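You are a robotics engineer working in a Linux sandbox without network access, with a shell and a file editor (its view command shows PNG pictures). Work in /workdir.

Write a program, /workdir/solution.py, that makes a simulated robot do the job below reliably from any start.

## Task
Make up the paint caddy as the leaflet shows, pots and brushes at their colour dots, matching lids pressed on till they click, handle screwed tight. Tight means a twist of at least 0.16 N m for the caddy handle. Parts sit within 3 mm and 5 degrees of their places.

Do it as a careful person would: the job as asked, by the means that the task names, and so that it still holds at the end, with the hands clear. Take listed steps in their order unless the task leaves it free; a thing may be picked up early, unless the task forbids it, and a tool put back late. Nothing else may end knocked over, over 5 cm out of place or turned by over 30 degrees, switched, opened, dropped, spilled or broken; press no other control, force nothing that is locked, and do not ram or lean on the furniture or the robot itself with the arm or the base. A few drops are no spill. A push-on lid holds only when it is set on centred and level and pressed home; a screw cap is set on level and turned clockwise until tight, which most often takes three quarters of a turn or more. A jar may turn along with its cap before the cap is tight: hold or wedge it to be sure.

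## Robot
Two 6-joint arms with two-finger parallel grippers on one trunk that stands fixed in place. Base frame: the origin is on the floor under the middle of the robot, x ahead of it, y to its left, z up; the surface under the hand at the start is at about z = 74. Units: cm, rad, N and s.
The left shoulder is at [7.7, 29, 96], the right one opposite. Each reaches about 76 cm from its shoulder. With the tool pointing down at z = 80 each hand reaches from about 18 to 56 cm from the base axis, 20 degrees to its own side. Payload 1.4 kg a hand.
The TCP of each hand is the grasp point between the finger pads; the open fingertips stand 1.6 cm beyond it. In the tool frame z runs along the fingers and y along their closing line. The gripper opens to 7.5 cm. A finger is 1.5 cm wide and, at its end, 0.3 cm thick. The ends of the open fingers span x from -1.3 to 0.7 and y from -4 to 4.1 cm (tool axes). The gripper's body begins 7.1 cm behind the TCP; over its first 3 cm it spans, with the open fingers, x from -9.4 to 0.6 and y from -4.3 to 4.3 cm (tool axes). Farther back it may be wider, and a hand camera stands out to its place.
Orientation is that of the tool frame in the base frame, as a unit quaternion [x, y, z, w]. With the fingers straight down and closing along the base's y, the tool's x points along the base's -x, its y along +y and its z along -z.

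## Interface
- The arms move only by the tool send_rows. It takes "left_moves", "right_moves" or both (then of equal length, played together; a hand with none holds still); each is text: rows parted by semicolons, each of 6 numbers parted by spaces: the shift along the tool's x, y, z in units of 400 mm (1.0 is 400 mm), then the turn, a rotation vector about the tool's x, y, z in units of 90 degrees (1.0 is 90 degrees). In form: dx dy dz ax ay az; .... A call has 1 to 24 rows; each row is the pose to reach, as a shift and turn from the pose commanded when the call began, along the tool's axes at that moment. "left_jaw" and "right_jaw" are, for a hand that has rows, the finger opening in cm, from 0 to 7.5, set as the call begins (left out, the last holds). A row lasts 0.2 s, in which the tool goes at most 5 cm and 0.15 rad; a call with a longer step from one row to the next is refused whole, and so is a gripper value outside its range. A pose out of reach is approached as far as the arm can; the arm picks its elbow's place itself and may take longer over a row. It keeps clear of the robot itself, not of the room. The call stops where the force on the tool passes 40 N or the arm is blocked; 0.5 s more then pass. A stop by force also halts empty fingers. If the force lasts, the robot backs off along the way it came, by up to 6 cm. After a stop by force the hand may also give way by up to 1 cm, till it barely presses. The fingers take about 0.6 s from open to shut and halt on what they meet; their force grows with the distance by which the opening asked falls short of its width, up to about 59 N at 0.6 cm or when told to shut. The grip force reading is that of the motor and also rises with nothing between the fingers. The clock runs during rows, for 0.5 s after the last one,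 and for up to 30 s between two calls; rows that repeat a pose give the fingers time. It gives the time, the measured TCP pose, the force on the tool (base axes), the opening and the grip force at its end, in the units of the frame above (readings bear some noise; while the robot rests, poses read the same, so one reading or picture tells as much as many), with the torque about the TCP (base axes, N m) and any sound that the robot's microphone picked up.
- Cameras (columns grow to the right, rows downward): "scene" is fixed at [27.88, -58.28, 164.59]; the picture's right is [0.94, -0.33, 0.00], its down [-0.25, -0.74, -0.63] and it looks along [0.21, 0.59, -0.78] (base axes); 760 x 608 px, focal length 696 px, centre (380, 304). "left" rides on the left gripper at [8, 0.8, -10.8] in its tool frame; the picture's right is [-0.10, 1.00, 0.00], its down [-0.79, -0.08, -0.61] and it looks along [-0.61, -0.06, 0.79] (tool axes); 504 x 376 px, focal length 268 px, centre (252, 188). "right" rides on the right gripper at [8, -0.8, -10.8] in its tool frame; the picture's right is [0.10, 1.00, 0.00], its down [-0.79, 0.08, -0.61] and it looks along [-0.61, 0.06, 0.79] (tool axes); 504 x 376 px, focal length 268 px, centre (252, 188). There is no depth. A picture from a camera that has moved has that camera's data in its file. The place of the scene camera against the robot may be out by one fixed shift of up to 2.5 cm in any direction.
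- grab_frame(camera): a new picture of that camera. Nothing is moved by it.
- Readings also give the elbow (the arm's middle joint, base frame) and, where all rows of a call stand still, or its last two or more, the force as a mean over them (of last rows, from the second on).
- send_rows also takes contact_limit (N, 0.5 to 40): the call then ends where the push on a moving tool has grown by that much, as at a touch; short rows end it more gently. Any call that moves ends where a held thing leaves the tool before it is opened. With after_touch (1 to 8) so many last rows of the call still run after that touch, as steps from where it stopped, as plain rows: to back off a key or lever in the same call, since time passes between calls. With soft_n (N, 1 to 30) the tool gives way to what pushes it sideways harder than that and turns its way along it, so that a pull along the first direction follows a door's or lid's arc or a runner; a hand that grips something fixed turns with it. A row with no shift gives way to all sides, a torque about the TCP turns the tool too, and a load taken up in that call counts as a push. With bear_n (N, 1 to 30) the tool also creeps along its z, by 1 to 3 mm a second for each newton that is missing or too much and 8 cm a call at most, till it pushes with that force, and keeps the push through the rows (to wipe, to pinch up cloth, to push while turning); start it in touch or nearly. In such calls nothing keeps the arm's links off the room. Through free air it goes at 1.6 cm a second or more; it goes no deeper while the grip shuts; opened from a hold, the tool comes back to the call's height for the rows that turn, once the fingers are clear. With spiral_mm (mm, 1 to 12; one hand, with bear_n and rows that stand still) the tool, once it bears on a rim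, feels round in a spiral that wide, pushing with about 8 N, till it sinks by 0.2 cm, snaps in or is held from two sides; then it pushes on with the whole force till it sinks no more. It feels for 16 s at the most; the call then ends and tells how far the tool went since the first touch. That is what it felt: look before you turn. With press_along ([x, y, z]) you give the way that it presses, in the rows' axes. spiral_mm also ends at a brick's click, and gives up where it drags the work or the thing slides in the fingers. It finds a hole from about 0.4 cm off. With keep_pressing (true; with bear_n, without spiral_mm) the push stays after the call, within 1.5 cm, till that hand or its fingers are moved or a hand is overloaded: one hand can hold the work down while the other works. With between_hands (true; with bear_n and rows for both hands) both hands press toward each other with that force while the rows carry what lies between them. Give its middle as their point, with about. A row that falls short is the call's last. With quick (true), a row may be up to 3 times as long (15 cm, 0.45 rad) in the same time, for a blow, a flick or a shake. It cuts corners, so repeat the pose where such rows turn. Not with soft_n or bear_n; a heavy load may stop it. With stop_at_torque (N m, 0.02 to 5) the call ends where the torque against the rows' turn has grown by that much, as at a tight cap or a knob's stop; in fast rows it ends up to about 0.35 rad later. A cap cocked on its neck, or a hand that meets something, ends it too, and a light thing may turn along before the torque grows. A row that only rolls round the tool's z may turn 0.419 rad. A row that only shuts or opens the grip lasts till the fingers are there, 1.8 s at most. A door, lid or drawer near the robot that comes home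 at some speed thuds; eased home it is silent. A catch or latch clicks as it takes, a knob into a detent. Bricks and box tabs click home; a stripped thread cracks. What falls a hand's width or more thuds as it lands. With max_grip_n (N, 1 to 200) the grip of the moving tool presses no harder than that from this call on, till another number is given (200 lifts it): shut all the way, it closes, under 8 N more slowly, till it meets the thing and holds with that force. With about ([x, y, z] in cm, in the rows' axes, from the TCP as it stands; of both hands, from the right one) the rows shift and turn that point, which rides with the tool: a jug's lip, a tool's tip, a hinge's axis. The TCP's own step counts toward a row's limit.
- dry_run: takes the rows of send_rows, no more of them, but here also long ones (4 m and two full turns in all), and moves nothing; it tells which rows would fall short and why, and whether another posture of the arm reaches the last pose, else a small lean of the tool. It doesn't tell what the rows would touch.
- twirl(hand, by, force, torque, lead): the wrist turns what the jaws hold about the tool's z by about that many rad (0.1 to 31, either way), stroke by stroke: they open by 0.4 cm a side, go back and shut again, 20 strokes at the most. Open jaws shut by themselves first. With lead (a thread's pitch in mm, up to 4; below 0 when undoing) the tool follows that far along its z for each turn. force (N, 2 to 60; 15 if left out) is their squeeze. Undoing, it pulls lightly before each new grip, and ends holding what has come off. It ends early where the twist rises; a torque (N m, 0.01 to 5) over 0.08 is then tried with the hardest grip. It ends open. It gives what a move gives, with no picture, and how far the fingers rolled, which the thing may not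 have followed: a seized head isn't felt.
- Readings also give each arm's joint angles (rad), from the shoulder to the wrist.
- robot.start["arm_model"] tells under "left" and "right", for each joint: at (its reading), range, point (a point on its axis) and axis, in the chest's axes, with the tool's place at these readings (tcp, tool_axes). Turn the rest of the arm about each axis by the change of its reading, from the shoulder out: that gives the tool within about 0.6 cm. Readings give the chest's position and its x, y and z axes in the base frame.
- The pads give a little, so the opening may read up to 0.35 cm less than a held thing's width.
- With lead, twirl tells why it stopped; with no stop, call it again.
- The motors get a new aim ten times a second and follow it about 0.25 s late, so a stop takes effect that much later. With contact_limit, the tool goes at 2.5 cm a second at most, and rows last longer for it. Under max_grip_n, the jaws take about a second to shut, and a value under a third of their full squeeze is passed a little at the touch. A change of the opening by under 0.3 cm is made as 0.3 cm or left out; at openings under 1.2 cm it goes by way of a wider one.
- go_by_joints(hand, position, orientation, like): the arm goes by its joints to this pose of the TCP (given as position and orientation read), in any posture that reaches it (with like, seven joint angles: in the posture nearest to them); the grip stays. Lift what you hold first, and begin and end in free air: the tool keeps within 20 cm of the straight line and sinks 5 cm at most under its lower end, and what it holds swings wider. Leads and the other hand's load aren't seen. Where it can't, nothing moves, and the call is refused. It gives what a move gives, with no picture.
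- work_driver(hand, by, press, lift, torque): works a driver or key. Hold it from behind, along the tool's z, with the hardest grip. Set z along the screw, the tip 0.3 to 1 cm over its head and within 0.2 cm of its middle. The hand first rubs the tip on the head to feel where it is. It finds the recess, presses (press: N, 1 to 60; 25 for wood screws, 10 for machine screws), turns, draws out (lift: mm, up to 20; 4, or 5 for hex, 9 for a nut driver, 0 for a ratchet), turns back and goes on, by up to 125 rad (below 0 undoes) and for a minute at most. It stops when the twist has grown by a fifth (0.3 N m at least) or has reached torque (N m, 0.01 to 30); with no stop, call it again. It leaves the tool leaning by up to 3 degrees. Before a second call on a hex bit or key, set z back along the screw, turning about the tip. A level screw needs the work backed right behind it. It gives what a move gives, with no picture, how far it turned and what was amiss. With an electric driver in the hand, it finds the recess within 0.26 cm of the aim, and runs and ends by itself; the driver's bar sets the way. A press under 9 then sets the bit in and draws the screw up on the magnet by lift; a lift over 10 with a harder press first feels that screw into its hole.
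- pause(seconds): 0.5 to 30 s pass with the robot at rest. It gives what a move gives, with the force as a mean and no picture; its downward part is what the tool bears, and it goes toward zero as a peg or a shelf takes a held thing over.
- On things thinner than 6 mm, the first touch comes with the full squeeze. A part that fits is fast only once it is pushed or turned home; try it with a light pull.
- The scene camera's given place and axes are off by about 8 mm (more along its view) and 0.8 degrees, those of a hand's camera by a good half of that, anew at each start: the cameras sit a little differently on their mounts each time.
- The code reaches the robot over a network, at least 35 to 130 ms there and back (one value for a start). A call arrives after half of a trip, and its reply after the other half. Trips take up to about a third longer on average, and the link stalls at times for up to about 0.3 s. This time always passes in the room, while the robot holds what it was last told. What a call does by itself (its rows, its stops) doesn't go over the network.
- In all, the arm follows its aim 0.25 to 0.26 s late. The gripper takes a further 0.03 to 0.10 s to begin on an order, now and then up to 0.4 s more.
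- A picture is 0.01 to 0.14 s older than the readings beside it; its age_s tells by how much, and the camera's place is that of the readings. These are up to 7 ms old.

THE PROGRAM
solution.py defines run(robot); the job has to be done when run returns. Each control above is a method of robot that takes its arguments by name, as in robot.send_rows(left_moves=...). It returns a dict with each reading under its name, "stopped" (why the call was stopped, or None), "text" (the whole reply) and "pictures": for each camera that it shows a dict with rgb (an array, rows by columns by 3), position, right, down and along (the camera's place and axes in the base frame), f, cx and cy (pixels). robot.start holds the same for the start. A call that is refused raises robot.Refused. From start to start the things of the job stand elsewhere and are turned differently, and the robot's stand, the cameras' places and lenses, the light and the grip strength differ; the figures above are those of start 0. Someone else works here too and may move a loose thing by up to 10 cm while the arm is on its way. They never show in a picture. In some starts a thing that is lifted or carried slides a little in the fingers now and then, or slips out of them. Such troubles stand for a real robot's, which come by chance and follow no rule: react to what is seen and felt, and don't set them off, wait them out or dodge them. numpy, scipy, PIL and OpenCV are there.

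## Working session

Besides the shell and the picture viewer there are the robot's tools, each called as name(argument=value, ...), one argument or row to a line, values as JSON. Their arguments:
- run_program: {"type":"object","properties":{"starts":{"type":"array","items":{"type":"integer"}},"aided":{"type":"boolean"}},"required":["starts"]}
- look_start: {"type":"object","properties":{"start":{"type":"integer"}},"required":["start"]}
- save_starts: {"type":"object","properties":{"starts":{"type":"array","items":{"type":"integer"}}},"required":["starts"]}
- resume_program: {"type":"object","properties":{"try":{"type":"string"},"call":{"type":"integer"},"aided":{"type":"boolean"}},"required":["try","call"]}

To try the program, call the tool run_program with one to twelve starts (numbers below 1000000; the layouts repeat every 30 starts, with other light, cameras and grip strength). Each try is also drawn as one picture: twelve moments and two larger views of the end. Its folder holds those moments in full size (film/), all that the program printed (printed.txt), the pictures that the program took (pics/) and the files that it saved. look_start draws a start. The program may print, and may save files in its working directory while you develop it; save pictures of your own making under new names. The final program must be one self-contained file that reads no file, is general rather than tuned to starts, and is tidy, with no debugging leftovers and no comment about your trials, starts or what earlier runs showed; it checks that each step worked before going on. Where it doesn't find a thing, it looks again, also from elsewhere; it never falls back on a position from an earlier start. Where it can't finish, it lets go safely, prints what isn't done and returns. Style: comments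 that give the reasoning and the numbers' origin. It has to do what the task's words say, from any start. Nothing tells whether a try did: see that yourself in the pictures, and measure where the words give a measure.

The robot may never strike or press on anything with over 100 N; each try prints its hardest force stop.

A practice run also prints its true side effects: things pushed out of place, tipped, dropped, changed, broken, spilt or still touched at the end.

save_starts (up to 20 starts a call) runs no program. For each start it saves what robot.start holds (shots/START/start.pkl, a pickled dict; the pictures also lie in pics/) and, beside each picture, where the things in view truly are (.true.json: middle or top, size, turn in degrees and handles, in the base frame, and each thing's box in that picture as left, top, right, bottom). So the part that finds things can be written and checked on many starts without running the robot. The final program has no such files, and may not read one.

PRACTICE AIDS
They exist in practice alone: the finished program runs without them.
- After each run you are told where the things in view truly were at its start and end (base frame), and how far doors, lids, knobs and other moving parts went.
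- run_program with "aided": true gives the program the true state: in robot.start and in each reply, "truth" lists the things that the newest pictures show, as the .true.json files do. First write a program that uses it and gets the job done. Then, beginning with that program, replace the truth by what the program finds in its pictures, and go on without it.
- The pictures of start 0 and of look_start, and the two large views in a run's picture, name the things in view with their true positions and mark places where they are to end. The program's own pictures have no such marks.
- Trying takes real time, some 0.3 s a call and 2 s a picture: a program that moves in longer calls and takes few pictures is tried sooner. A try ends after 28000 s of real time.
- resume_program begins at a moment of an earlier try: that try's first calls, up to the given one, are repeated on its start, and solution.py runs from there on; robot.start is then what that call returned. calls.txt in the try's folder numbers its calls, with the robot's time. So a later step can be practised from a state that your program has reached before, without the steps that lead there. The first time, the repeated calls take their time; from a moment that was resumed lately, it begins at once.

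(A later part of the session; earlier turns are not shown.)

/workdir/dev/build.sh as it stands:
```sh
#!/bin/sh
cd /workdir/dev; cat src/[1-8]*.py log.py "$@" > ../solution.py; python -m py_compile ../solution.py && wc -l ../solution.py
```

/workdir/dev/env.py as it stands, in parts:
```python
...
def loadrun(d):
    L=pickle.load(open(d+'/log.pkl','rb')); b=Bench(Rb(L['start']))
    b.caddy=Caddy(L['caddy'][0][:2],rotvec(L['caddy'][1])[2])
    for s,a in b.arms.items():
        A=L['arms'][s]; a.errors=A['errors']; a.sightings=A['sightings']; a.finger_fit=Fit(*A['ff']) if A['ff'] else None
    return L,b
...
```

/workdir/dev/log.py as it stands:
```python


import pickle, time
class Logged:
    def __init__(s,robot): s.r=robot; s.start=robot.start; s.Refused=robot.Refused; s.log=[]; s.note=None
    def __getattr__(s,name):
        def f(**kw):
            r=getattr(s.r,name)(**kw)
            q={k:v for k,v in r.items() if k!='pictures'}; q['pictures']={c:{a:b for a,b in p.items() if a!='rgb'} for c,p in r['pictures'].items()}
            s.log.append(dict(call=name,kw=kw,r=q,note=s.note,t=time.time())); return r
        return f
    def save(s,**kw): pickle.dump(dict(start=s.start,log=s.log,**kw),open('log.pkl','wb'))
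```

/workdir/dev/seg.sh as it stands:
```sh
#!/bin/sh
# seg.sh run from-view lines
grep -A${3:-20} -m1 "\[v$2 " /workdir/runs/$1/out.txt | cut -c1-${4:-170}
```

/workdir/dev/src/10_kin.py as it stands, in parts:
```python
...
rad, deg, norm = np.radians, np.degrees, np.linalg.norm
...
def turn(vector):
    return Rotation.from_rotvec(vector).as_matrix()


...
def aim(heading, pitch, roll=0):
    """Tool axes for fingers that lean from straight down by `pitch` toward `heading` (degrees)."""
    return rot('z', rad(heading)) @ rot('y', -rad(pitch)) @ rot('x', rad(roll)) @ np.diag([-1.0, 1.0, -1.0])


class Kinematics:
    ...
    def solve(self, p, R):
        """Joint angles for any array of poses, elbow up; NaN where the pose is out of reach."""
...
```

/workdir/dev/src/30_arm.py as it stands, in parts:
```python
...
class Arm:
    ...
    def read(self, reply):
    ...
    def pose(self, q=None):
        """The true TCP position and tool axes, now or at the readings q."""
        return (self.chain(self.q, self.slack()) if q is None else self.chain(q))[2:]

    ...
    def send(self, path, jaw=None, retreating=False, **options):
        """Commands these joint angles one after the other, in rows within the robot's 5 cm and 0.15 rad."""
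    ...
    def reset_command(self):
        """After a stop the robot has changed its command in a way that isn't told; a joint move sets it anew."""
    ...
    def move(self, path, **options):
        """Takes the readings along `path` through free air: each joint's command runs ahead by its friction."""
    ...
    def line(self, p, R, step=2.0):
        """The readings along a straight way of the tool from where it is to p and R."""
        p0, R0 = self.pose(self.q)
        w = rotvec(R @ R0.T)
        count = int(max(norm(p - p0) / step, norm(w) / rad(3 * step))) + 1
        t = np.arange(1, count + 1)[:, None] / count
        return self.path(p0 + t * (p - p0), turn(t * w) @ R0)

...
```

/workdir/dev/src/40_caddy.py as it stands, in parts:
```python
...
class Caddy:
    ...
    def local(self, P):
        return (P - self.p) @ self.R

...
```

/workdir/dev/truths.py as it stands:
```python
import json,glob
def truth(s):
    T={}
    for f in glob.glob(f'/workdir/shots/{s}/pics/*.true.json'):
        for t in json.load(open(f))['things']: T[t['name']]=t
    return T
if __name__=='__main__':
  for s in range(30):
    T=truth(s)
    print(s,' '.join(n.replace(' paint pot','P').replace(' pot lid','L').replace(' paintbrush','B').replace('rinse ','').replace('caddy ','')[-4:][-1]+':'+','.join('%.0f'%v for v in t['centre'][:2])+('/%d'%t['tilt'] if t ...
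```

```bash
cd /workdir/dev; cat > cmds.py <<'E'
from env import *
def commands(L,b):
    out=[];cmd={s:a.command.copy() for s,a in b.arms.items()}
    for i,l in enumerate(L['log']):
        r=l['r'];kw=l['kw'];rec={}
        if 'left_position' not in r: out.append(None); continue
        for s,a in b.arms.items():
            a.read(r)
            if s+'_moves' in kw:
                x=np.array([float(v) for v in kw[s+'_moves'].split(';')[-1].split()]); p,R=a.kin.pose(cmd[s])
                c=a.kin.solve(p+R@x[:3]*40,R@turn(x[3:]*np.pi/2))
                cmd[s]=c if np.isfinite(c).all() else a.q.copy()
            if l['call']=='go_by_joints' and kw['hand']==s:
                c=a.kin.solve(np.array(kw['position']),Rotation.from_quat(kw['orientation']).as_matrix()); cmd[s]=c
            rec[s]=(cmd[s].copy(),a.q.copy())
        out.append(rec)
    return out
if __name__=='__main__':
    L,b=loadrun(glob.glob('/workdir/runs/'+sys.argv[1])[0]); C=commands(L,b); s=sys.argv[2]; a=b.arms[s]
    print(deg(L['arms'][s]['trail']))
    for i in range(int(sys.argv[3]),int(sys.argv[4])):
        if C[i] and (s+'_moves' in L['log'][i]['kw'] or L['log'][i]['call']=='pause'):
            c,q=C[i][s]; print(i,deg(q).round(1),deg(c-q).round(2),b.caddy.local(a.pose(q)[0]))
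E
python cmds.py 025_start146 left 641 675;  python cmds.py 025_start146 right 347 358
```

```text
[[ 0.32  0.65  0.65  1.87  0.87  0.84]
 [-0.53 -2.72 -1.45 -1.03 -1.41 -1.05]]
641 [-18.1  25.1 100.8  -0.2  -7.9  17.1] [-1.18 -4.15  0.98 -1.9   0.36 -0.92] [ 3.29  3.77 13.42]
642 [-23.3  20.8 124.3 -36.7  -4.1  -1.4] [-1.18 -0.94  0.79 -0.68 -1.21 -0.35] [-0.28 -2.49 12.19]
643 [-23.3  20.8 124.3 -36.7  -4.1  -1.4] [-1.17 -0.96  0.78 -0.69 -1.21 -0.35] [-0.29 -2.5  12.17]
645 [-23.3  20.9 125.4 -39.6  -4.2  -1.2] [-1.19 -1.    0.68 -0.95 -1.29  1.04] [-0.21 -2.51 12.44]
647 [-23.4  21.  125.5 -39.7  -4.2  -1.2] [-1.11 -1.11  0.62 -0.83 -1.29  1.04] [-0.25 -2.57 12.34]
650 [-23.4  21.  125.5 -39.7  -4.2  -1.2] [-1.09 -1.14  0.54 -0.87 -1.3   1.04] [-0.3  -2.57 12.24]
652 [-23.6  23.5 122.8 -37.1  -4.6  -0.7] [-1.04 -0.53 -1.13  3.78 -1.37  1.2 ] [ 0.22 -2.8  11.01]
653 [-23.3  23.5 122.8 -37.1  -3.8  -0.7] [-0.68 -0.53 -0.8   2.96  1.14  0.66] [ 0.25 -2.78 11.02]
654 [-23.1  23.6 122.8 -37.2  -2.9  -0.6] [-0.6  -0.57 -0.8   3.12  1.32  0.55] [ 0.24 -2.86 11.01]
655 [-23.   23.6 122.8 -37.2  -2.4  -0.6] [-0.53 -0.57 -0.79  3.14  1.58  0.55] [ 0.24 -2.87 11.01]
656 [-22.9  23.6 122.8 -37.2  -1.7  -0.5] [-0.51 -0.6  -0.77  3.16  1.32  0.49] [ 0.21 -2.96 11.  ]
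657 [-23.5  24.2 122.8 -38.5  -3.2  -0.6] [-0.75  0.21  1.53  1.65 -1.6   0.27] [ 0.36 -3.17 10.89]
658 [-23.5  24.9 123.2 -40.6  -3.5  -0.6] [-0.74 -0.56  1.02  5.45 -1.27  0.28] [ 0.58 -3.19 10.83]
659 [-23.5  22.2 122.4 -34.   -4.4  -0.5] [-1.1  -4.1  -1.45  3.07 -1.55  1.04] [-0.12 -2.63 11.33]
661 [-23.6  22.1 122.3 -33.5  -4.5  -0.5] [-1.05 -4.03 -1.33  2.64 -1.47  1.03] [-0.16 -2.64 11.33]
664 [-23.6  22.1 122.1 -33.3  -4.5  -0.4] [-1.02 -3.99 -1.17  2.38 -1.48  0.92] [-0.15 -2.67 11.38]
666 [-23.8  24.4 126.2 -45.3  -5.2  -0.3] [-1.07 -0.69  1.34 -0.12 -1.3   1.29] [ 0.15 -2.78 10.95]
667 [-23.5  24.4 126.3 -45.4  -4.2  -0. ] [-0.74 -0.68  0.56  2.66  1.51  0.37] [ 0.17 -2.74 10.94]
668 [-23.3  24.4 126.3 -45.5  -3.3   0. ] [-0.62 -0.7   0.54  2.75  2.09  0.37] [ 0.16 -2.8  10.94]
669 [-23.   24.4 126.2 -45.5  -2.7  -0. ] [-0.61 -0.71  0.58  2.68  2.14  0.38] [ 0.19 -2.79 10.95]
670 [-22.6  24.4 126.3 -45.5  -1.6  -0. ] [-0.81 -0.69  0.52  2.74  1.67  0.38] [ 0.18 -2.73 10.93]
671 [-23.6  25.1 126.7 -47.7  -4.    0. ] [-0.93  0.2   1.56  1.35 -1.15  0.17] [ 0.25 -2.91 10.84]
672 [-23.7  25.7 127.  -49.5  -4.4  -0.1] [-0.79 -0.39  0.95  4.86 -0.7   0.29] [ 0.38 -2.99 10.83]
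673 [-23.7  23.  126.3 -43.2  -5.1   0.1] [-1.22 -4.39 -1.35  2.79 -1.38  0.88] [-0.11 -2.51 11.28]
[[ 0.53  1.56  0.86  1.12  1.02  1.01]
 [-0.39 -1.84 -1.09 -1.3  -1.08 -0.99]]
348 [  0.8   6.3 158.4 -29.7   3.2   4.3] [ 0.45 -1.38  0.64 -1.16  0.87  0.69] [-17.97 -43.61   1.93]
349 [  0.8   6.3 158.4 -29.8   3.2   4.3] [ 0.44 -1.4   0.61 -1.06  0.87  0.69] [-17.96 -43.6    1.93]
351 [  0.8  19.7 156.1 -40.5   3.2   4.1] [ 0.33  1.07 -0.86 -1.46  0.66 -1.04] [-16.57 -43.63  -1.44]
352 [  1.   23.6 155.2 -42.8   3.1   4.1] [ 0.15  2.33 -1.25 -3.28 -1.13 -1.09] [-16.5  -43.51  -2.7 ]
353 [  1.   23.6 155.2 -42.8   3.2   4.1] [ 0.13  1.14 -0.87 -2.75 -0.86 -0.67] [-16.49 -43.52  -2.66]
354 [  1.   23.6 155.2 -42.8   3.2   4.1] [ 0.13  1.07 -0.86 -2.86 -0.76 -0.66] [-16.48 -43.52  -2.66]
355 [  0.7  23.9 155.5 -43.7   3.2   4. ] [ 0.03  2.13 -0.49 -1.06 -0.26 -0.09] [-16.54 -43.73  -2.74]
356 [  0.7  23.9 155.6 -43.9   3.4   4. ] [-0.03  2.19 -0.54 -0.85 -0.4  -0.1 ] [-16.49 -43.73  -2.68]
```

```bash
cd /workdir/dev; python - <<'E'
from cmds import *
import re
for run,stop in (('025_start146',356),('025_start153',None)):
    L,b=loadrun(glob.glob('/workdir/runs/'+run)[0]); C=commands(L,b)
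    stops=[i for i,l in enumerate(L['log']) if l['r'].get('stopped')]; print(run,stops)
    for st in stops:
        print(L['log'][st]['r']['text'][:700])
        for i in range(st-2,st+5):
            if C[i]: print(i,L['log'][i]['call'],*[(s,deg(C[i][s][1]).round(2),deg(C[i][s][0]-C[i][s][1]).round(2)) for s in ('left','right')])
        for s in ('left','right'):
            for nm,rg in (('before',range(100,st)),('after',range(st+2,len(C)))):
                D=np.array([deg(C[i][s][0]-C[i][s][1]) for i in rg if C[i] and s+'_moves' in L['log'][i]['kw']])
                print(s,nm,len(D),np.percentile(D,15,0).round(2),np.percentile(D,85,0).round(2))
E
```

```text
025_start146 [356]
clock: 592.1
left_position: [29.87, 46.05, 101.44]
left_orientation: [-0.3, 0.952, 0.015, 0.051]
left_force: [0.3, 0.1, -0.8]
left_mean force: [0.97, 0.02, -2.15]
left_moment: [0.03, 0.0, 0.03]
left_finger_gap: 5.05
left_gripper_force: 0.0
left_joint angles: [-0.595, 0.138, 0.0, 1.527, 1.37, 1.571, 0.017]
left_elbow: [10.69, 33.19, 122.11]
right_position: [38.62, -30.25, 75.49]
right_orientation: [0.038, 0.924, -0.012, 0.379]
right_force: [-3.1, 0.5, 4.7]
right_mean force: [-8.26, 1.88, 16.67]
right_moment: [0.0, 0.12, -0.02]
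right_finger_gap: 4.78
right_gripper_force: 3.1
right_joint angles: [0.012, 0.417, 0.0, 2.716, -0.766, 1.63, 0.07]
right_elbow: [18.7, -29.82, 120.1]
right joints allow
354 send_rows ('left', array([34.11,  7.95, 87.37, 78.69,  0.09, -0.91]), array([ 0.14, -1.31, -1.08,  1.26,  0.79,  0.54])) ('right', array([  0.99,  23.55, 155.22, -42.81,   3.21,   4.13]), array([ 0.13,  1.07, -0.86, -2.86, -0.76, -0.66]))
355 send_rows ('left', array([34.11,  7.91, 87.39, 78.74,  0.09, -0.91]), array([ 0.14, -1.27, -1.1 ,  1.21,  0.79,  0.54])) ('right', array([  0.65,  23.91, 155.53, -43.7 ,   3.24,   4.01]), array([ 0.03,  2.13, -0.49, -1.06, -0.26, -0.09]))
356 send_rows ('left', array([34.07,  7.93, 87.51, 78.49, -0.  , -0.98]), array([ 0.18, -1.29, -1.22,  1.46,  0.89,  0.6 ])) ('right', array([  0.72,  23.86, 155.58, -43.91,   3.38,   4.02]), array([-0.03,  2.19, -0.54, -0.85, -0.4 , -0.1 ]))
357 go_by_joints ('left', array([34.07,  7.94, 87.5 , 78.48, -0.  , -0.98]), array([ 0.17, -1.3 , -1.21,  1.47,  0.89,  0.6 ])) ('right', array([  0.76,  23.75, 155.57, -43.79,   3.41,   4.01]), array([-0.05, -0.91,  0.01,  0.9 , -0.04,  0.01]))
358 pause ('left', array([34.07,  7.94, 87.5 , 78.48, -0.  , -0.98]), array([ 0.17, -1.3 , -1.21,  1.47,  0.89,  0.6 ])) ('right', array([  0.8 ,  23.71, 155.59, -43.79,   3.51,   4.01]), array([-0.08, -0.87, -0.01,  0.89, -0.13,  0.  ]))
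359 pause ('left', array([34.07,  7.94, 87.5 , 78.48, -0.  , -0.98]), array([ 0.17, -1.3 , -1.21,  1.47,  0.89,  0.6 ])) ('right', array([  0.8 ,  23.71, 155.59, -43.79,   3.51,   4.01]), array([-0.08, -0.87, -0.01,  0.89, -0.13,  0.  ]))
360 send_rows ('left', array([34.07,  7.94, 87.5 , 78.48, -0.  , -0.98]), array([ 0.17, -1.3 , -1.21,  1.47,  0.89,  0.6 ])) ('right', array([  0.89,  23.77, 155.61, -43.89,   3.52,   4.01]), array([-0.1 , -0.05, -0.23, -0.13, -0.06, -0.04]))
left before 170 [-0.22 -1.6  -1.09 -1.56 -0.71 -0.51] [0.3  1.66 0.85 1.41 0.93 0.63]
left after 473 [-1.21 -3.4  -1.02 -1.19 -1.38 -0.63] [-0.28 -0.14  1.32  3.13  1.75  1.11]
right before 6 [ 0.1   0.46 -0.97 -2.97 -0.93 -1.06] [ 0.36  2.18 -0.2  -1.13  0.71  0.1 ]
right after 223 [-0.46 -1.83 -1.22 -1.36 -1.03 -0.87] [0.47 1.87 0.85 1.41 1.06 0.97]
025_start153 [237, 333, 362]
clock: 428.3
left_position: [47.86, 24.4, 87.11]
left_orientation: [0.039, 0.904, -0.029, 0.426]
left_force: [-0.5, 0.3, 0.0]
left_moment: [-0.01, 0.04, -0.04]
left_finger_gap: 0.0
left_gripper_force: 9.5
left_joint angles: [0.136, 0.194, 0.0, 2.309, -0.243, 1.59, 0.042]
left_elbow: [13.01, 29.0, 121.91]
right_position: [29.98, -46.05, 101.36]
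right_orientation: [0.296, 0.953, -0.01, 0.058]
right_force: [-0.1, 0.0, -0.2]
right_moment: [0.01, -0.05, -0.02]
right_finger_gap: 0.0
right_gripper_force: 46.3
right_joint angles: [-0.599, 0.131, 0.0, 1.538, 1.356, 1.557, 0.007]
right_elbow: [10.5, -33.1, 122.19]
left joints allow a turn about the tool's z of: [2.094, -2.094]
chest position: [-0.0, -
235 pause ('left', array([ 13.01,  -0.92, 153.69, -27.63,   1.3 ,  -3.72]), array([ 0.15, -1.42, -1.04,  0.38,  0.68,  0.56])) ('right', array([-34.32,   7.52,  88.11,  77.66,  -0.91,   0.29]), array([ 0.11, -0.02, -0.06, -0.11, -0.02,  0.07]))
237 send_rows ('left', array([ -7.79,  11.11, 132.33, -13.9 ,  -1.1 ,  -2.41]), array([-15.96,   9.91, -17.62,  12.43,  -2.66,   2.01])) ('right', array([-34.31,   7.52,  88.11,  77.67,  -0.8 ,   0.4 ]), array([ 0.1 , -0.02, -0.06, -0.11, -0.12, -0.05]))
238 go_by_joints ('left', array([ -7.76,  11.01, 132.31, -13.8 ,  -1.  ,  -2.4 ]), array([-0.03, -0.37, -0.27,  0.66, -0.1 , -0.  ])) ('right', array([-34.31,   7.52,  88.11,  77.67,  -0.8 ,   0.4 ]), array([ 0.1 , -0.02, -0.06, -0.11, -0.12, -0.05]))
239 pause ('left', array([ -7.76,  11.  , 132.29, -13.81,  -1.  ,  -2.4 ]), array([-0.04, -0.36, -0.25,  0.67, -0.1 , -0.  ])) ('right', array([-34.31,   7.52,  88.11,  77.67,  -0.8 ,   0.4 ]), array([ 0.1 , -0.02, -0.06, -0.11, -0.12, -0.05]))
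240 send_rows ('left', array([ -7.72,  11.03, 132.32, -13.91,  -0.97,  -2.41]), array([-0.07, -0.21, -0.12, -0.26, -0.02,  0.02])) ('right', array([-34.31,   7.52,  88.11,  77.67,  -0.8 ,   0.4 ]), array([ 0.1 , -0.02, -0.06, -0.11, -0.12, -0.05]))
241 send_rows ('left', array([ -7.75,   6.71, 129.32,  -6.99,  -1.  ,  -2.4 ]), array([-0.04, -1.78, -1.36,  1.58,  0.02,  0.01])) ('right', array([-34.31,   7.52,  88.11,  77.67,  -0.8 ,   0.4 ]), array([ 0.1 , -0.02, -0.06, -0.11, -0.12, -0.05]))
left before 94 [-0.25 -1.44 -0.97 -1.55 -0.97 -0.71] [0.28 1.57 0.91 1.08 0.87 0.71]
left after 154 [-0.28 -1.79 -1.17 -1.26 -0.85 -0.72] [0.3  1.7  0.77 1.19 0.92 0.74]Traceback (most recent call last):
  File "<stdin>", line 13, in <module>
    return _quantile_unchecked(
        a, q, axis, out, overwrite_input, method, keepdims, weights)
    return _ureduce(a,
                    func=_quantile_ureduce_func,
    ...<5 lines>...
                    overwrite_input=overwrite_input,
                    method=method)
    r = func(a, **kwargs)
    result = _quantile(arr,
                       quantiles=q,
    ...<2 lines>...
                       out=out,
                       weights=wgt)
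    slices_having_nans = np.isnan(arr[-1, ...])
                                  ~~~^^^^^^^^^
IndexError: index -1 is out of bounds for axis 0 with size 0
```

```bash
cd /workdir/dev; python - <<'E'
from env import *
def commands(L,b,mode):
    out=[];cmd={s:a.command.copy() for s,a in b.arms.items()}
    for i,l in enumerate(L['log']):
        r=l['r'];kw=l['kw'];rec={}
        if 'left_position' not in r: out.append(None); continue
        for s,a in b.arms.items():
            q0=a.q.copy(); a.read(r)
            if s+'_moves' in kw:
                x=np.array([float(v) for v in kw[s+'_moves'].split(';')[-1].split()]); p,R=a.kin.pose(cmd[s])
                c=a.kin.solve(p+R@x[:3]*40,R@turn(x[3:]*np.pi/2))
                if not np.isfinite(c).all(): print('nan',i)
                cmd[s]=c if np.isfinite(c).all() else a.q.copy()
            elif l['call']=='go_by_joints' and kw['hand']==s:
                c=a.kin.solve(np.array(kw['position']),Rotation.from_quat(kw['orientation']).as_matrix()); cmd[s]=c
            elif r.get('stopped') and mode: cmd[s]=q0 if mode==1 else a.q.copy()
            rec[s]=(cmd[s].copy(),a.q.copy())
        out.append(rec)
    return out
for d in sorted(glob.glob('/workdir/runs/02[2-5]*')):
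    L,b=loadrun(d)
    stops=[i for i,l in enumerate(L['log']) if l['r'].get('stopped') or 'out of reach' in l['r'].get('text','') or l['call']=='go_by_joints']
    if not stops: continue
    print(d,[(i,[k[0] for k in L['log'][i]['kw'] if 'moves' in k],(L['log'][i]['r'].get('stopped') or L['log'][i]['call'])[:90]) for i in stops])
    for mode in (0,1,2):
        L,b=loadrun(d); C=commands(L,b,mode)
        for s in ('left','right'):
            for nm,rg in (('before',range(0,stops[0])),('after',range(stops[-1]+2,len(C)))):
                if mode and nm=='before': continue
                D=np.array([deg(C[i][s][0]-C[i][s][1]) for i in rg if C[i] and s+'_moves' in L['log'][i]['kw']])
                if len(D)>20: print(' ',mode,s,nm,len(D),(np.percentile(D,12,0)+np.percentile(D,88,0)).round(2)/2)
E
```

```text
/workdir/runs/023_start134 [(805, ['r'], 'send_rows'), (806, [], 'go_by_joints'), (813, ['r'], 'send_rows'), (814, [], 'go_by_joints'), (816, ['l'], 'send_rows'), (817, [], 'go_by_joints'), (820, ['r'], 'send_rows'), (821, [], 'go_by_joints'), (822, ['r'], 'send_rows'), (823, [], 'go_by_joints'), (825, ['l'], 'send_rows'), (826, [], 'go_by_joints'), (829, ['r'], 'send_rows'), (830, [], 'go_by_joints'), (831, ['r'], 'send_rows'), (832, [], 'go_by_joints'), (838, ['r'], 'send_rows'), (839, [], 'go_by_joints'), (848, ['r'], 'send_rows'), (849, [], 'go_by_joints'), (852, ['l'], 'send_rows'), (853, [], 'go_by_joints'), (856, ['r'], 'send_rows'), (857, [], 'go_by_joints')]
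  0 left before 249 [ 0.03 -0.12 -0.1   0.04 -0.07 -0.02]
  0 left after 228 [ 0.06  0.4  -0.42  0.73  0.12  0.35]
  0 right before 261 [ 0.07 -0.01  0.04  0.    0.12 -0.04]
  0 right after 90 [-0.02  0.03 -0.29 -0.02 -0.08 -0.01]
  1 left after 228 [ 0.06  0.4  -0.42  0.73  0.12  0.35]
  1 right after 90 [-0.02  0.03 -0.29 -0.02 -0.08 -0.01]
  2 left after 228 [ 0.06  0.4  -0.42  0.73  0.12  0.35]
  2 right after 90 [-0.02  0.03 -0.29 -0.02 -0.08 -0.01]
/workdir/runs/025_start146 [(356, ['r'], 'stopped in row 1 (right hand): the force on the tool passed its limit at 40 N (the reading'), (357, [], 'go_by_joints')]
  0 left before 200 [ 0.07 -0.08 -0.14 -0.09  0.07  0.08]
  0 left after 473 [-0.71 -1.9   0.17  0.92  0.2   0.26]
  0 right after 223 [ 0.01 -0.06 -0.2  -0.01  0.01  0.06]
  1 left after 473 [-0.08  0.08  0.1   0.22  0.56 -0.12]
  1 right after 223 [ 0.01 -0.06 -0.2  -0.01  0.01  0.06]
  2 left after 473 [0.01 0.35 0.06 0.04 0.59 0.01]
  2 right after 223 [ 0.01 -0.06 -0.2  -0.01  0.01  0.06]
/workdir/runs/025_start153 [(237, ['l'], 'stopped in row 7 (left hand): the held thing left the tool; the commanded pose is now the '), (238, [], 'go_by_joints'), (333, ['l'], 'stopped in row 8 (left hand): the arm was blocked; the commanded pose is now the measured '), (334, [], 'go_by_joints'), (362, ['l'], 'stopped in row 8 (left hand): the arm was blocked; the commanded pose is now the measured '), (363, [], 'go_by_joints')]
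  0 left before 125 [-0.01 -0.06 -0.04 -0.17 -0.04  0.07]
  0 left after 71 [-0.01 -0.04 -0.2  -0.2   0.01 -0.06]
  0 right after 390 [0.1  0.12 0.08 0.32 0.71 0.28]
  1 left after 71 [-0.01 -0.04 -0.2  -0.2   0.01 -0.06]
  1 right after 390 [0.01 0.14 0.1  0.44 0.67 0.47]
  2 left after 71 [-0.01 -0.04 -0.2  -0.2   0.01 -0.06]
  2 right after 390 [0.01 0.14 0.1  0.44 0.67 0.47]
```

```bash
cd /workdir/dev; python cmds.py 023_start134 left 846 862; python cmds.py 025_start153 right 96 103;  python cmds.py 025_start153 right 225 243; python cmds.py 025_start153 right 331 338;python cmds.py 025_start153 right 360 368; ./seg.sh 025_start153 48 60 | cut -c1-220
```

```text
[[ 0.48  1.7   0.79  1.08  0.87  0.7 ]
 [-0.42 -1.65 -1.37 -1.13 -0.85 -0.96]]
850 [-23.7  27.1  78.9  44.1  11.3   2.3] [ 0.06 -1.72 -0.85  0.91 -0.12 -0.04] [-6.79 -6.17 18.92]
851 [-23.8  27.1  78.9  44.1  11.2   2.3] [ 0.11 -0.33 -0.02 -0.06 -0.11 -0.03] [-6.84 -6.24 18.91]
852 [-23.7  27.2  78.7  44.2  11.3   2.3] [ 0.05  1.57 -8.12  7.88 -0.17 -0.03] [-6.8  -6.22 18.92]
854 [-23.7  27.2  78.7  44.2  11.3   2.3] [-0.04 -0.03 -0.6   0.61  0.01 -0.  ] [-6.79 -6.19 18.93]
859 [ 9.4 48.2 79.3 24.3  3.8 16.9] [ 0.4   1.43  0.64 -1.22 -0.9   0.76] [ 3.15 25.68  3.41]
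860 [ 9.5 48.2 79.4 24.2  3.8 16.9] [ 0.37  1.44  0.57 -1.18 -0.93  0.76] [ 3.13 25.7   3.39]
[[ 0.47  1.17  1.1   0.79  1.21  0.73]
 [-0.33 -2.13 -0.67 -1.83 -1.02 -0.89]]
99 [-34.3   8.   88.   77.9  -0.4   0.6] [ 0.05 -0.52  0.04 -0.37 -0.5  -0.23] [-24.78 -59.64  22.85]
102 [-34.3   7.9  88.   77.9  -0.5   0.6] [ 0.08 -0.43  0.03 -0.35 -0.4  -0.22] [-24.78 -59.62  22.89]
[[ 0.47  1.17  1.1   0.79  1.21  0.73]
 [-0.33 -2.13 -0.67 -1.83 -1.02 -0.89]]
225 [-34.3   7.5  88.1  77.7  -0.9   0.4] [ 0.13 -0.02 -0.06 -0.11 -0.03 -0.04] [-24.72 -59.58  23.04]
228 [-34.3   7.5  88.1  77.7  -0.9   0.4] [ 0.12 -0.02 -0.06 -0.11 -0.02 -0.05] [-24.72 -59.58  23.04]
235 [-34.3   7.5  88.1  77.7  -0.9   0.3] [ 0.11 -0.02 -0.06 -0.11 -0.02  0.07] [-24.72 -59.58  23.04]
239 [-34.3   7.5  88.1  77.7  -0.8   0.4] [ 0.1  -0.02 -0.06 -0.11 -0.12 -0.05] [-24.73 -59.6   23.04]
242 [-34.3   7.5  88.1  77.7  -0.8   0.4] [ 0.1  -0.02 -0.06 -0.11 -0.12 -0.05] [-24.73 -59.6   23.04]
[[ 0.47  1.17  1.1   0.79  1.21  0.73]
 [-0.33 -2.13 -0.67 -1.83 -1.02 -0.89]]
335 [-34.3   7.5  88.1  77.7  -0.9   0.4] [ 0.12 -0.03 -0.05 -0.1  -0.02 -0.05] [-24.71 -59.58  23.04]
[[ 0.47  1.17  1.1   0.79  1.21  0.73]
 [-0.33 -2.13 -0.67 -1.83 -1.02 -0.89]]
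364 [-34.3   7.5  88.1  77.7  -0.9   0.4] [ 0.12 -0.03 -0.05 -0.1  -0.02 -0.05] [-24.71 -59.58  23.04]
367 [-34.3   7.5  88.1  77.7  -0.9   0.4] [ 0.12 -0.03 -0.05 -0.1  -0.02 -0.05] [-24.71 -59.58  23.04]
  [v48 c237]  held 82 84 [ 0.03 -0.02  0.38] [ 0.3  8.4 -0.2]
the left arm was stopped: stopped in row 7 (left hand): the held thing left the tool; the commanded pose is now the measured one
search green pot
  [v49 c246]  [v50 c249]  found green pot 0.70 [-8.08 18.23 -1.45] [0. 0. 1.]
green pot plan 3.6 left 0.7 10 0 1 None
  [v51 c252]  confirm 0.63 [ 0.01  0.03 -0.22] [-0.39  0.38  0.44]
  at [-0.02 -0.09  0.15] gap 3.48 32.5
  [v52 c259]  held 77 79 [ 0.02 -0.01 -0.12] [-0.5  1.2  0.2]
  [v53 c262]  held 72 79 [-0.01 -0.    0.01] [-0.1  0.4  0.3]
  over [ 0.38 -0.    0.66] [ -0.  -10.   -0.1]
  in [ 0.06  0.03 -1.9 ] [-0.2 -0.5 -0. ]
  [v54 c272]  in place? green pot 74 102 0.43 [-0.26  0.12  0.26] [ 0.05 -0.03  1.  ]
    TRUE [0.1 0.  0. ] tilt 0 yaw -150.0 [76.3, 80.5]
== green pot True clock 476
blue pot plan 3.2 left 0.7 20 0 1 None
  [v55 c275]  confirm 0.68 [0.   0.06 0.15] [-0.13  0.68 -4.15]
  at [-0.09 -0.08  0.11] gap 3.48 32.8
  [v56 c282]  held 84 85 [ 0.07 -0.01  0.02] [-0.4  1.2  0.2]
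  [v57 c285]  held 83 85 [ 0.01  0.   -0.01] [ 0.2 -0.2  0. ]
  over [0.23 0.02 0.57] [-0.3 -9.9 -0.1]
  in [-0.12  0.03 -1.92] [ 0.1 -0.4 -0.2]
  [v58 c297]  in place? blue pot 82 101 0.59 [-0.18 -0.02  0.13] [-0.02  0.02  1.  ]
    TRUE [0.1 0.  0. ] tilt 0 yaw 15.0 [76.3, 80.5]
== blue pot True clock 510
white lid plan 4.0 left 0.03 20 300 1 None
  [v59 c300]  confirm 0.77 [ 0.03 -0.15 -0.06] [-0.07 -0.06 -2.69]
  at [-0.03 -0.07  0.19] gap 3.85 28.9
  [v60 c310]  held 69 78 [-0.09 -0.02  0.07] [-0.3 -1.2  0.1]
  [v61 c313]  held 65 78 [ 0.19  0.01 -0.33] [ 0.5  3.3 -0. ]
  over [-0.36 -0.    0.81] [-0.2 -7.6 -0.3]
    [-0.62  0.03  0.15] [-0.2 -7.3 -0. ]
    [0.09 0.01 0.11] [-0.2 -8.4 -0.2]
    [0.14 0.05 0.21] [-0.1 -0.8 -0.1]
  in [0.14 0.05 0.21] [-0.1 -0.8 -0.1]
  pressed 13 [-0.03 -0.04 -0.27] [-0.01  0.    1.  ] True
  [v62 c324]  in place? white lid 80 94 0.79 [ 0.18 -0.13 -0.05] [ 0.01 -0.    1.  ]
    TRUE [0.1 0.  2.1] tilt 0 yaw 171.0 [79.9, 81.0]
== white lid True clock 552
yellow lid plan 4.4 left 0.03 40 320 1 None
  [v63 c327]  confirm 0.92 [ 0.08 -0.22 -0.13] [ 0.11 -0.1   4.89]
  at [ 0.03 -0.04  0.22] gap 3.78 27.7
  [v64 c337]  held 68 71 [-0.09 -0.   -0.12] [-0.4  0.8  0.2]
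  [v65 c340]  held 67 71 [ 0.01  0.   -0.02] [-0.1  0.  -0.2]
  over [-0.29  0.01  1.3 ] [ 0.2 -8.3  0.3]
    [-0.51  0.02  0.09] [ 0.3 -7.5  0.4]
    [ 0.18 -0.04  0.01] [ 0.1 -8.4  0.3]
    [ 0.12 -0.07  0.1 ] [ 0.7 -1.  -0.1]
  in [ 0.12 -0.07  0.1 ] [ 0.7 -1.  -0.1]
  pressed 13 [-0.1  -0.02 -0.19] [-0.01 -0.01  1.  ] True
  [v66 c353]  in place? yellow lid 80 91 0.61 [0.06 0.03 0.02] [-0.01 -0.    1.  ]
    TRUE [-0.   0.   2.1] tilt 0 yaw -58.0 [79.9, 81.0]
== yellow lid True clock 596
red lid plan 4.4 left 0.03 30 280 1 None
  [v67 c356]  confirm 0.92 [-0.05 -0.15 -0.06] [ 0.22  0.05 -0.95]
  at [-0.19  0.06  0.03] gap 3.76 27.9
  [v68 c366]  held 67 70 [ 0.01 -0.01 -0.09] [-0.4  0.3  0.2]
  [v69 c369]  held 67 70 [-0.03 -0.01  0.05] [ 0.2 -0.1 -0.1]
  over [-0.28 -0.07  1.23] [ 0.3 -8.2 -0.1]
    [-0.64 -0.27  0.06] [ 0.1 -7.3 -0.2]
    [ 0.13 -0.14 -0.02] [ 0.2 -8.2 -0.2]
    [0.25 0.01 0.06] [-0.7 -1.4 -0.1]
```

```bash
cd /workdir/dev; cat > expK.py <<'E'
DEBUG=1
def probe(a,tag):
    c=a.command.copy(); out=[]
    for s in (1,-1,1):
        a.send([c+s*rad(4)]*3); out.append(deg(a.command-a.q))
    a.send([c-rad(4)]*3); out.append(deg(a.command-a.q))
    a.send([c]*3)
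    print(tag,a.side,((out[2]+out[3])/2).round(2),'c-q',deg(a.command-a.q).round(2))
def gbj(a,shift=(0,0,.3)):
    a.read(a.robot.pause(seconds=.5)); p,R=a.kin.pose(a.q); p=p+shift
    a.read(a.robot.go_by_joints(hand=a.side,position=list(p),like=a.reply[a.side+'_joint angles'],orientation=list(Rotation.from_matrix(R).as_quat())))
    a.command=a.kin.solve(p,R)
def main(b):
    b.caddy=None
    l,r=b.arms['left'],b.arms['right']
    for a in (l,r):
        side=np.sign(a.kin.base[1]); a.move([a.kin.solve(a.kin.base+[24,16*side,5],aim(35*side,5))])
    for k in range(2):
        probe(l,'base'); probe(r,'base')
    probe(l,'base'); gbj(r); probe(l,'after gbj r'); probe(r,'after gbj r')
    gbj(l); probe(l,'after gbj l');  probe(r,'after gbj l')
    gbj(r); gbj(l); probe(l,'after gbj r,l');  probe(r,'after gbj r,l')
    gbj(r); probe(r,'gbj r')
    gbj(l); probe(l,'gbj l')
    home=r.q.copy(); p,R=r.pose()
    q0=l.q.copy()
    try:
        r.move(r.line(np.r_[p[:2],80],R)); l.read(r.reply); q0=l.q.copy(); print('left c-q',deg(l.command-l.q))
        r.send(r.line(np.r_[p[:2],60],R,1))
    except Trouble as w: print(w)
    l.read(r.reply); print('moved',deg(l.q-q0)); l.command=q0
    r.move([home])
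    probe(l,'after stop r'); probe(r,'after stop r')
    gbj(l); probe(l,'gbj l'); probe(r,'gbj l')
def keep(b,robot): robot.save()
E
./build.sh aid.py expK.py
```

```text
2254 ../solution.py
```

run_program(
  starts=[146],
)

```text
start 146: the program ran to its end; ended at 167 s after 105 calls; force stops 1, the hardest at 50 N; side effects: none; picture: runs/026_start146/film.png
truly, at the start (base frame, cm): white paint pot middle [54.7, 38.0, 77.0], turned -90.0 degrees; yellow paint pot middle [35.6, 24.2, 76.1], turned -25.0 degrees; red paint pot middle [38.9, 48.2, 75.8], turned 95.0 degrees; blue paint pot middle [50.5, 29.2, 77.0], turned 60.0 degrees; green paint pot middle [37.5, 35.3, 76.1], turned 82.0 degrees; black paint pot middle [55.9, 50.8, 77.0], turned 68.0 degrees; orange paintbrush middle [61.2, -16.0, 83.3], turned -90.0 degrees; purple paintbrush middle [61.2, -12.0, 83.3], turned -90.0 degrees; teal paintbrush middle [61.2, -20.0, 83.3], turned -90.0 degrees; rinse beaker middle [64.8, -31.0, 78.2], turned -144.0 degrees; white pot lid middle [29.1, -10.5, 74.5], turned -27.0 degrees; yellow pot lid middle [54.7, -9.3, 75.4], turned 99.0 degrees; red pot lid middle [39.3, -30.2, 74.5], turned 166.0 degrees; blue pot lid middle [55.1, -28.7, 75.4], turned -91.0 degrees; green pot lid middle [37.6, -13.5, 74.5], turned 106.0 degrees; black pot lid middle [51.6, -18.5, 75.4], turned 101.0 degrees
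truly, at the end (base frame, cm): white paint pot middle [54.7, 38.0, 77.0], turned -90.0 degrees; yellow paint pot middle [35.6, 24.2, 76.1], turned -25.0 degrees; red paint pot middle [38.9, 48.2, 75.8], turned 95.0 degrees; blue paint pot middle [50.5, 29.2, 77.0], turned 60.0 degrees; green paint pot middle [37.5, 35.3, 76.1], turned 82.0 degrees; black paint pot middle [55.9, 50.8, 77.0], turned 68.0 degrees; orange paintbrush middle [61.2, -16.0, 83.3], turned -90.0 degrees; purple paintbrush middle [61.2, -12.0, 83.3], turned -90.0 degrees; teal paintbrush middle [61.2, -20.0, 83.3], turned -90.0 degrees; rinse beaker middle [64.8, -31.0, 78.2], turned -144.0 degrees; yellow pot lid middle [54.7, -9.3, 75.4], turned 99.0 degrees; blue pot lid middle [55.1, -28.7, 75.4], turned -91.0 degrees; black pot lid middle [51.6, -18.5, 75.4], turned 101.0 degrees; caddy handle middle [58.1, 43.2, 76.2], turned 102.0 degrees
```

```bash
cd /workdir/runs; ls | tail -2; cat $(ls -d 026*)/out.txt
```

```text
025_start154
026_start146
base left [ 0.04 -0.11 -0.12 -0.01  0.11  0.16] c-q [0.17 0.87 0.86 1.16 0.73 0.82]
base right [-0.12 -0.18 -0.06  0.01 -0.09 -0.04] c-q [0.28 0.88 0.58 1.27 0.94 0.76]
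base left [ 0.   -0.03 -0.16 -0.01  0.04  0.08] c-q [0.21 1.17 0.64 1.22 0.74 0.82]
base right [-0.08 -0.03 -0.29  0.01  0.03  0.05] c-q [0.3  1.2  0.29 1.36 0.87 0.88]
base left [ 0.01 -0.14 -0.12 -0.04  0.15  0.11] c-q [0.24 1.01 0.76 1.1  0.84 0.82]
after gbj r left [-0.09 -0.14 -0.06 -0.04 -0.1   0.08] c-q [0.36 0.76 1.07 1.14 1.12 0.94]
after gbj r right [ 0.17  0.02 -0.38 -0.03  0.02 -0.06] c-q [0.28 1.05 0.38 1.2  1.09 1.03]
after gbj l left [ 0.   -0.1  -0.23 -0.12  0.1   0.12] c-q [0.21 0.99 0.75 1.17 0.64 0.8 ]
after gbj l right [-0.04  0.18 -0.44  0.13 -0.13  0.03] c-q [0.37 1.01 0.56 1.23 1.11 1.03]
after gbj r,l left [-0.08 -0.07 -0.1   0.13 -0.04  0.11] c-q [0.36 0.83 0.68 0.98 1.   1.08]
after gbj r,l right [-0.04 -0.25 -0.04 -0.24 -0.04  0.09] c-q [0.54 1.2  0.3  1.42 1.02 1.21]
gbj r right [ 0.04 -0.08 -0.08 -0.07  0.04 -0.03] c-q [0.37 0.96 0.52 1.33 0.99 0.91]
gbj l left [ 0.09  0.12 -0.42  0.14 -0.1   0.05] c-q [0.58 1.03 0.46 1.45 1.17 1.08]
left c-q [0.5  0.99 0.41 1.43 1.04 0.91]
the right arm was stopped: stopped in row 11 (right hand): the force on the tool passed its limit at 50 N (the readings are from after the stop); the commanded pose is now the measured one
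moved [-0.08 -0.02 -0.02 -0.   -0.13 -0.05]
after stop r left [ 0.03 -0.02 -0.26 -0.05  0.06  0.09] c-q [0.31 0.88 0.61 1.32 0.91 0.58]
after stop r right [ 0.09 -0.2   0.1  -0.1  -0.06  0.07] c-q [0.45 0.76 0.66 1.28 0.96 1.09]
gbj l left [-0.02  0.15 -0.15 -0.16 -0.14 -0.04] c-q [0.47 0.9  0.74 1.27 0.89 0.8 ]
gbj l right [-0.06 -0.05 -0.17 -0.14 -0.02  0.06] c-q [0.41 0.87 0.67 1.24 0.86 0.98]
```

```bash
cd /workdir/dev; python - <<'E'
from env import *
L,b=loadrun('/workdir/runs/023_start134')
for i in (805,852,856): print(i,[l for l in L['log'][i]['r']['text'].split('\n') if 'reach' in l or 'command' in l])
E
cat >> expK.py <<'E'
def main(b):
    b.caddy=None
    l,r=b.arms['left'],b.arms['right']
    for a in (l,r):
        side=np.sign(a.kin.base[1]); a.move([a.kin.solve(a.kin.base+[24,16*side,5],aim(35*side,5))])
    home=r.q.copy()
    probe(l,'base'); probe(r,'base')
    for k in range(2):
        probe(l,'base')
        rep=b.robot.send_rows(right_moves=';'.join('0 0 %f 0 0 0'%(-.1*i) for i in range(1,16)))
        print([x for x in rep['text'].split('\n') if 'reach' in x or 'command' in x],rep['stopped'])
        r.read(rep); r.reset_command(); r.move([home])
        probe(l,'after reach r'); probe(r,'after reach r'); gbj(l)
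E
./build.sh aid.py expK.py
```

```text
805 ['right hand out of reach, approached as far as the arm can: row 12 (row 12: the arm would meet the other arm; short by 0.6 cm and 0.0 rad)']
852 ['left hand out of reach, approached as far as the arm can: row 1 (row 1: the arm would meet the other arm; short by 0.3 cm and 0.017 rad)']
856 ['right hand out of reach, approached as far as the arm can: row 1 (row 1: the arm would meet the other arm; short by 1.1 cm and 0.017 rad)']
2267 ../solution.py
```

run_program(
  starts=[146],
)

```text
start 146: the program ran to its end; ended at 80 s after 52 calls; force stops 0; side effects: none; picture: runs/027_start146/film.png
truly, at the start (base frame, cm): white paint pot middle [54.7, 38.0, 77.0], turned -90.0 degrees; yellow paint pot middle [35.6, 24.2, 76.1], turned -25.0 degrees; red paint pot middle [38.9, 48.2, 75.8], turned 95.0 degrees; blue paint pot middle [50.5, 29.2, 77.0], turned 60.0 degrees; green paint pot middle [37.5, 35.3, 76.1], turned 82.0 degrees; black paint pot middle [55.9, 50.8, 77.0], turned 68.0 degrees; orange paintbrush middle [61.2, -16.0, 83.3], turned -90.0 degrees; purple paintbrush middle [61.2, -12.0, 83.3], turned -90.0 degrees; teal paintbrush middle [61.2, -20.0, 83.3], turned -90.0 degrees; rinse beaker middle [64.8, -31.0, 78.2], turned -144.0 degrees; white pot lid middle [29.1, -10.5, 74.5], turned -27.0 degrees; yellow pot lid middle [54.7, -9.3, 75.4], turned 99.0 degrees; red pot lid middle [39.3, -30.2, 74.5], turned 166.0 degrees; blue pot lid middle [55.1, -28.7, 75.4], turned -91.0 degrees; green pot lid middle [37.6, -13.5, 74.5], turned 106.0 degrees; black pot lid middle [51.6, -18.5, 75.4], turned 101.0 degrees
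truly, at the end (base frame, cm): white paint pot middle [54.7, 38.0, 77.0], turned -90.0 degrees; yellow paint pot middle [35.6, 24.2, 76.1], turned -25.0 degrees; red paint pot middle [38.9, 48.2, 75.8], turned 95.0 degrees; blue paint pot middle [50.5, 29.2, 77.0], turned 60.0 degrees; green paint pot middle [37.5, 35.3, 76.1], turned 82.0 degrees; black paint pot middle [55.9, 50.8, 77.0], turned 68.0 degrees; orange paintbrush middle [61.2, -16.0, 83.3], turned -90.0 degrees; purple paintbrush middle [61.2, -12.0, 83.3], turned -90.0 degrees; teal paintbrush middle [61.2, -20.0, 83.3], turned -90.0 degrees; rinse beaker middle [64.8, -31.0, 78.2], turned -144.0 degrees; white pot lid middle [29.1, -10.5, 74.5], turned -27.0 degrees; yellow pot lid middle [54.7, -9.3, 75.4], turned 99.0 degrees; red pot lid middle [39.3, -30.2, 74.5], turned 166.0 degrees; blue pot lid middle [55.1, -28.7, 75.4], turned -91.0 degrees; green pot lid middle [37.6, -13.5, 74.5], turned 106.0 degrees; black pot lid middle [51.6, -18.5, 75.4], turned 101.0 degrees
```

```bash
cd /workdir/runs; cat $(ls -d 027*)/out.txt
```

```text
base left [-0.06 -0.18 -0.13  0.11 -0.02  0.1 ] c-q [0.4  0.89 0.89 1.   1.05 0.99]
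base right [-0.17 -0.02 -0.24  0.04 -0.12  0.03] c-q [0.21 0.76 0.77 1.17 0.75 0.77]
base left [-0.12 -0.17  0.02  0.02 -0.1  -0.1 ] c-q [0.3  0.89 0.86 1.15 1.04 0.82]
['right hand out of reach, approached as far as the arm can: row 1 (row 1: joint 4 at its end (1 is at the shoulder); short by 0.5 cm and 0.0 rad)'] None
after reach r left [-0.18  0.   -0.25  0.   -0.09  0.02] c-q [0.21 1.16 0.48 1.41 0.82 0.71]
after reach r right [ 0.23 -0.09 -0.13 -0.15  0.06  0.18] c-q [0.58 0.77 0.89 0.87 1.1  1.03]
base left [-0.04 -0.16  0.09 -0.35 -0.21  0.  ] c-q [0.44 1.03 0.68 1.34 1.07 1.09]
['right hand out of reach, approached as far as the arm can: row 2 (row 2: joint 4 at its end (1 is at the shoulder); short by 3.5 cm and 0.0 rad)'] None
after reach r left [-0.02 -0.19 -0.12 -0.02 -0.    0.06] c-q [0.4  0.95 0.77 1.23 1.09 1.03]
after reach r right [-0.14 -0.13 -0.07 -0.31 -0.01  0.01] c-q [0.29 1.   0.58 1.35 0.94 0.87]
```

```bash
cd /workdir/dev; grep -n -B6 -A8 "not seen where\|fingers shut" /workdir/runs/025_start154/out.txt | cut -c1-200; tail -32 /workdir/runs/025_start146/out.txt | cut -c1-200
```

```text
84-  in [-0.16  0.09 -2.04] [ 0.4 -0.3 -0.2]
85-  [v52 c268]  in place? blue pot 79 100 0.57 [-0.18  0.17  0.09] [ 0.04 -0.02  1.  ]
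86-    TRUE [-0.   0.1  0. ] tilt 0 yaw -99.0 [76.3, 80.5]
87-== blue pot True clock 457
88-white lid plan 6.4 right 0.03 50 0 1 None
89-  look right 60 96
90:the caddy is not seen where it was
91-  caddy 274 371 [-0.    0.03  0.  ]
92-  caddy 298 392 [-0.03 -0.06  0.  ]
93-white lid plan 6.4 right 0.03 50 10 1 None
94-  [v53 c285]  confirm 0.79 [-0.11  0.05 -0.03] [-0.1   0.31 -5.88]
95-  at [ 0.18  0.02 -0.  ] gap 3.76 27.9
96-  look right 54 85
97-  [v54 c295]  held 61 65 [-0.36  0.01  0.19] [-0.  -0.7  0. ]
98-  [v55 c298]  held 52 52 [0.01 0.01 0.03] [-0.3  1.3  0.3]
--
148-  [v68 c395]  in place? blue lid 74 91 0.62 [0.08 0.08 0.01] [-0.01  0.    1.  ]
149-    TRUE [0.1 0.1 2.1] tilt 0 yaw -41.0 [79.9, 81.0]
150-== blue lid True clock 678
151-green lid plan 3.7 left 0.03 20 300 1 None
152-  [v69 c400]  confirm 0.93 [ 0.07 -0.07 -0.07] [0.04 0.01 0.01]
153-  at [-0.   -0.02  0.07] gap 0.0 1.7
154:the fingers shut to 0.0 cm, not on the green lid
155-search green lid
156-  [v70 c416]  [v71 c419]  found green lid 0.93 [-17.32   0.99  -3.85] [-0.  0.  1.]
157-green lid plan 3.7 left 0.03 20 310 1 None
158-  [v72 c424]  confirm 0.91 [-0.07 -0.23 -0.11] [ 0.14  0.07 -1.26]
159-  at [ 0.07 -0.03  0.11] gap 3.76 27.4
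160-  [v73 c433]  held 68 77 [-0.03 -0.02 -0.01] [-0.  -0.5  0.1]
161-  [v74 c436]  held 68 77 [ 0.02  0.01 -0.03] [-0.1  0.1  0. ]
162-  over [-0.3   0.05  1.39] [ 0.8 -8.  -0. ]
  turn 1315.0 [-0.01  0.05  0.03  0.05]
  tight 1430.0 [-0.01 -0.01  0.05  0.03  0.05 -0.01  0.02  0.04  0.15  0.21  0.29  0.35] 0.09
  [v191 c1297]  in place? brown handle 23 58 0.01 [-0.05 -0.01  0.18] [-0.06 -0.01  1.  ]
  look left 26 81
  [v192 c1302]  look left 20 87
the caddy is not seen where it was
  caddy 242 417 [-1.57  1.28  0.  ]
  caddy 247 384 [-1.61  0.99  0.  ]
  [v193 c1319]  [v194 c1322]  in place? brown handle 179 188 0.33 [ 0.01 -0.   -0.05] [ 0. -0.  1.]
== brown handle True clock 2246
  [v195 c1325]  [v196 c1328]  [v197 c1332]  [v198 c1335]  in place? red lid 137 165 0.67 [ 0.05 -0.    0.02] [ 0.01 -0.    1.  ]
    TRUE [-1.8  0.8  2.1] tilt 0 yaw -145.0 [79.9, 81.0]
  in place? yellow lid 124 153 0.70 [ 0.07 -0.09  0.03] [ 0.   -0.01  1.  ]
    TRUE [-1.4  0.7  2.1] tilt 0 yaw 80.0 [79.9, 81.0]
  in place? white lid 116 145 0.75 [ 0.02 -0.04  0.06] [-0.01 -0.03  1.  ]
    TRUE [-1.1  0.7  2.1] tilt 0 yaw 19.0 [79.9, 81.0]
  in place? black lid 157 218 0.65 [0.06 0.06 0.01] [ 0.   -0.01  1.  ]
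    TRUE [-1.8  1.3  2.1] tilt 0 yaw 127.0 [79.9, 81.0]
  in place? green lid 167 212 0.66 [ 0.06 -0.04  0.02] [ 0.01 -0.    1.  ]
    TRUE [-1.4  1.2  2.1] tilt 0 yaw 143.0 [79.9, 81.0]
  in place? blue lid 171 210 0.76 [ 0.08 -0.1  -0.01] [ 0.01 -0.01  1.  ]
    TRUE [-1.1  1.1  2.1] tilt 0 yaw -58.0 [79.9, 81.0]
  in place? orange brush 112 132 0.80 [-0.07 -0.07 -0.13] [ 0.01 -0.    1.  ]
    TRUE [-2.1  0.7  5.6] tilt 0 yaw -51.0 [75.6, 92.4]
  in place? purple brush 103 130 0.44 [-0.    0.04 -0.21] [ 0.   -0.01  1.  ]
    TRUE [-2.3  0.8  5.6] tilt 0 yaw -45.0 [75.6, 92.4]
  in place? teal brush 114 127 0.67 [ 0.1   0.08 -0.22] [0.01 0.   1.  ]
    TRUE [-2.4  0.7  5.6] tilt 0 yaw -24.0 [75.6, 92.4]
  in place? grey beaker 229 319 0.76 [-0.06 -0.02 -0.  ] [0.05 0.01 1.  ]
    TRUE [-2.1  1.1  1.2] tilt 0 yaw -123.0 [76.3, 82.9]
  in place? brown handle 200 271 0.49 [-0.   -0.01 -0.01] [ 0. -0.  1.]
The caddy is made up.
```

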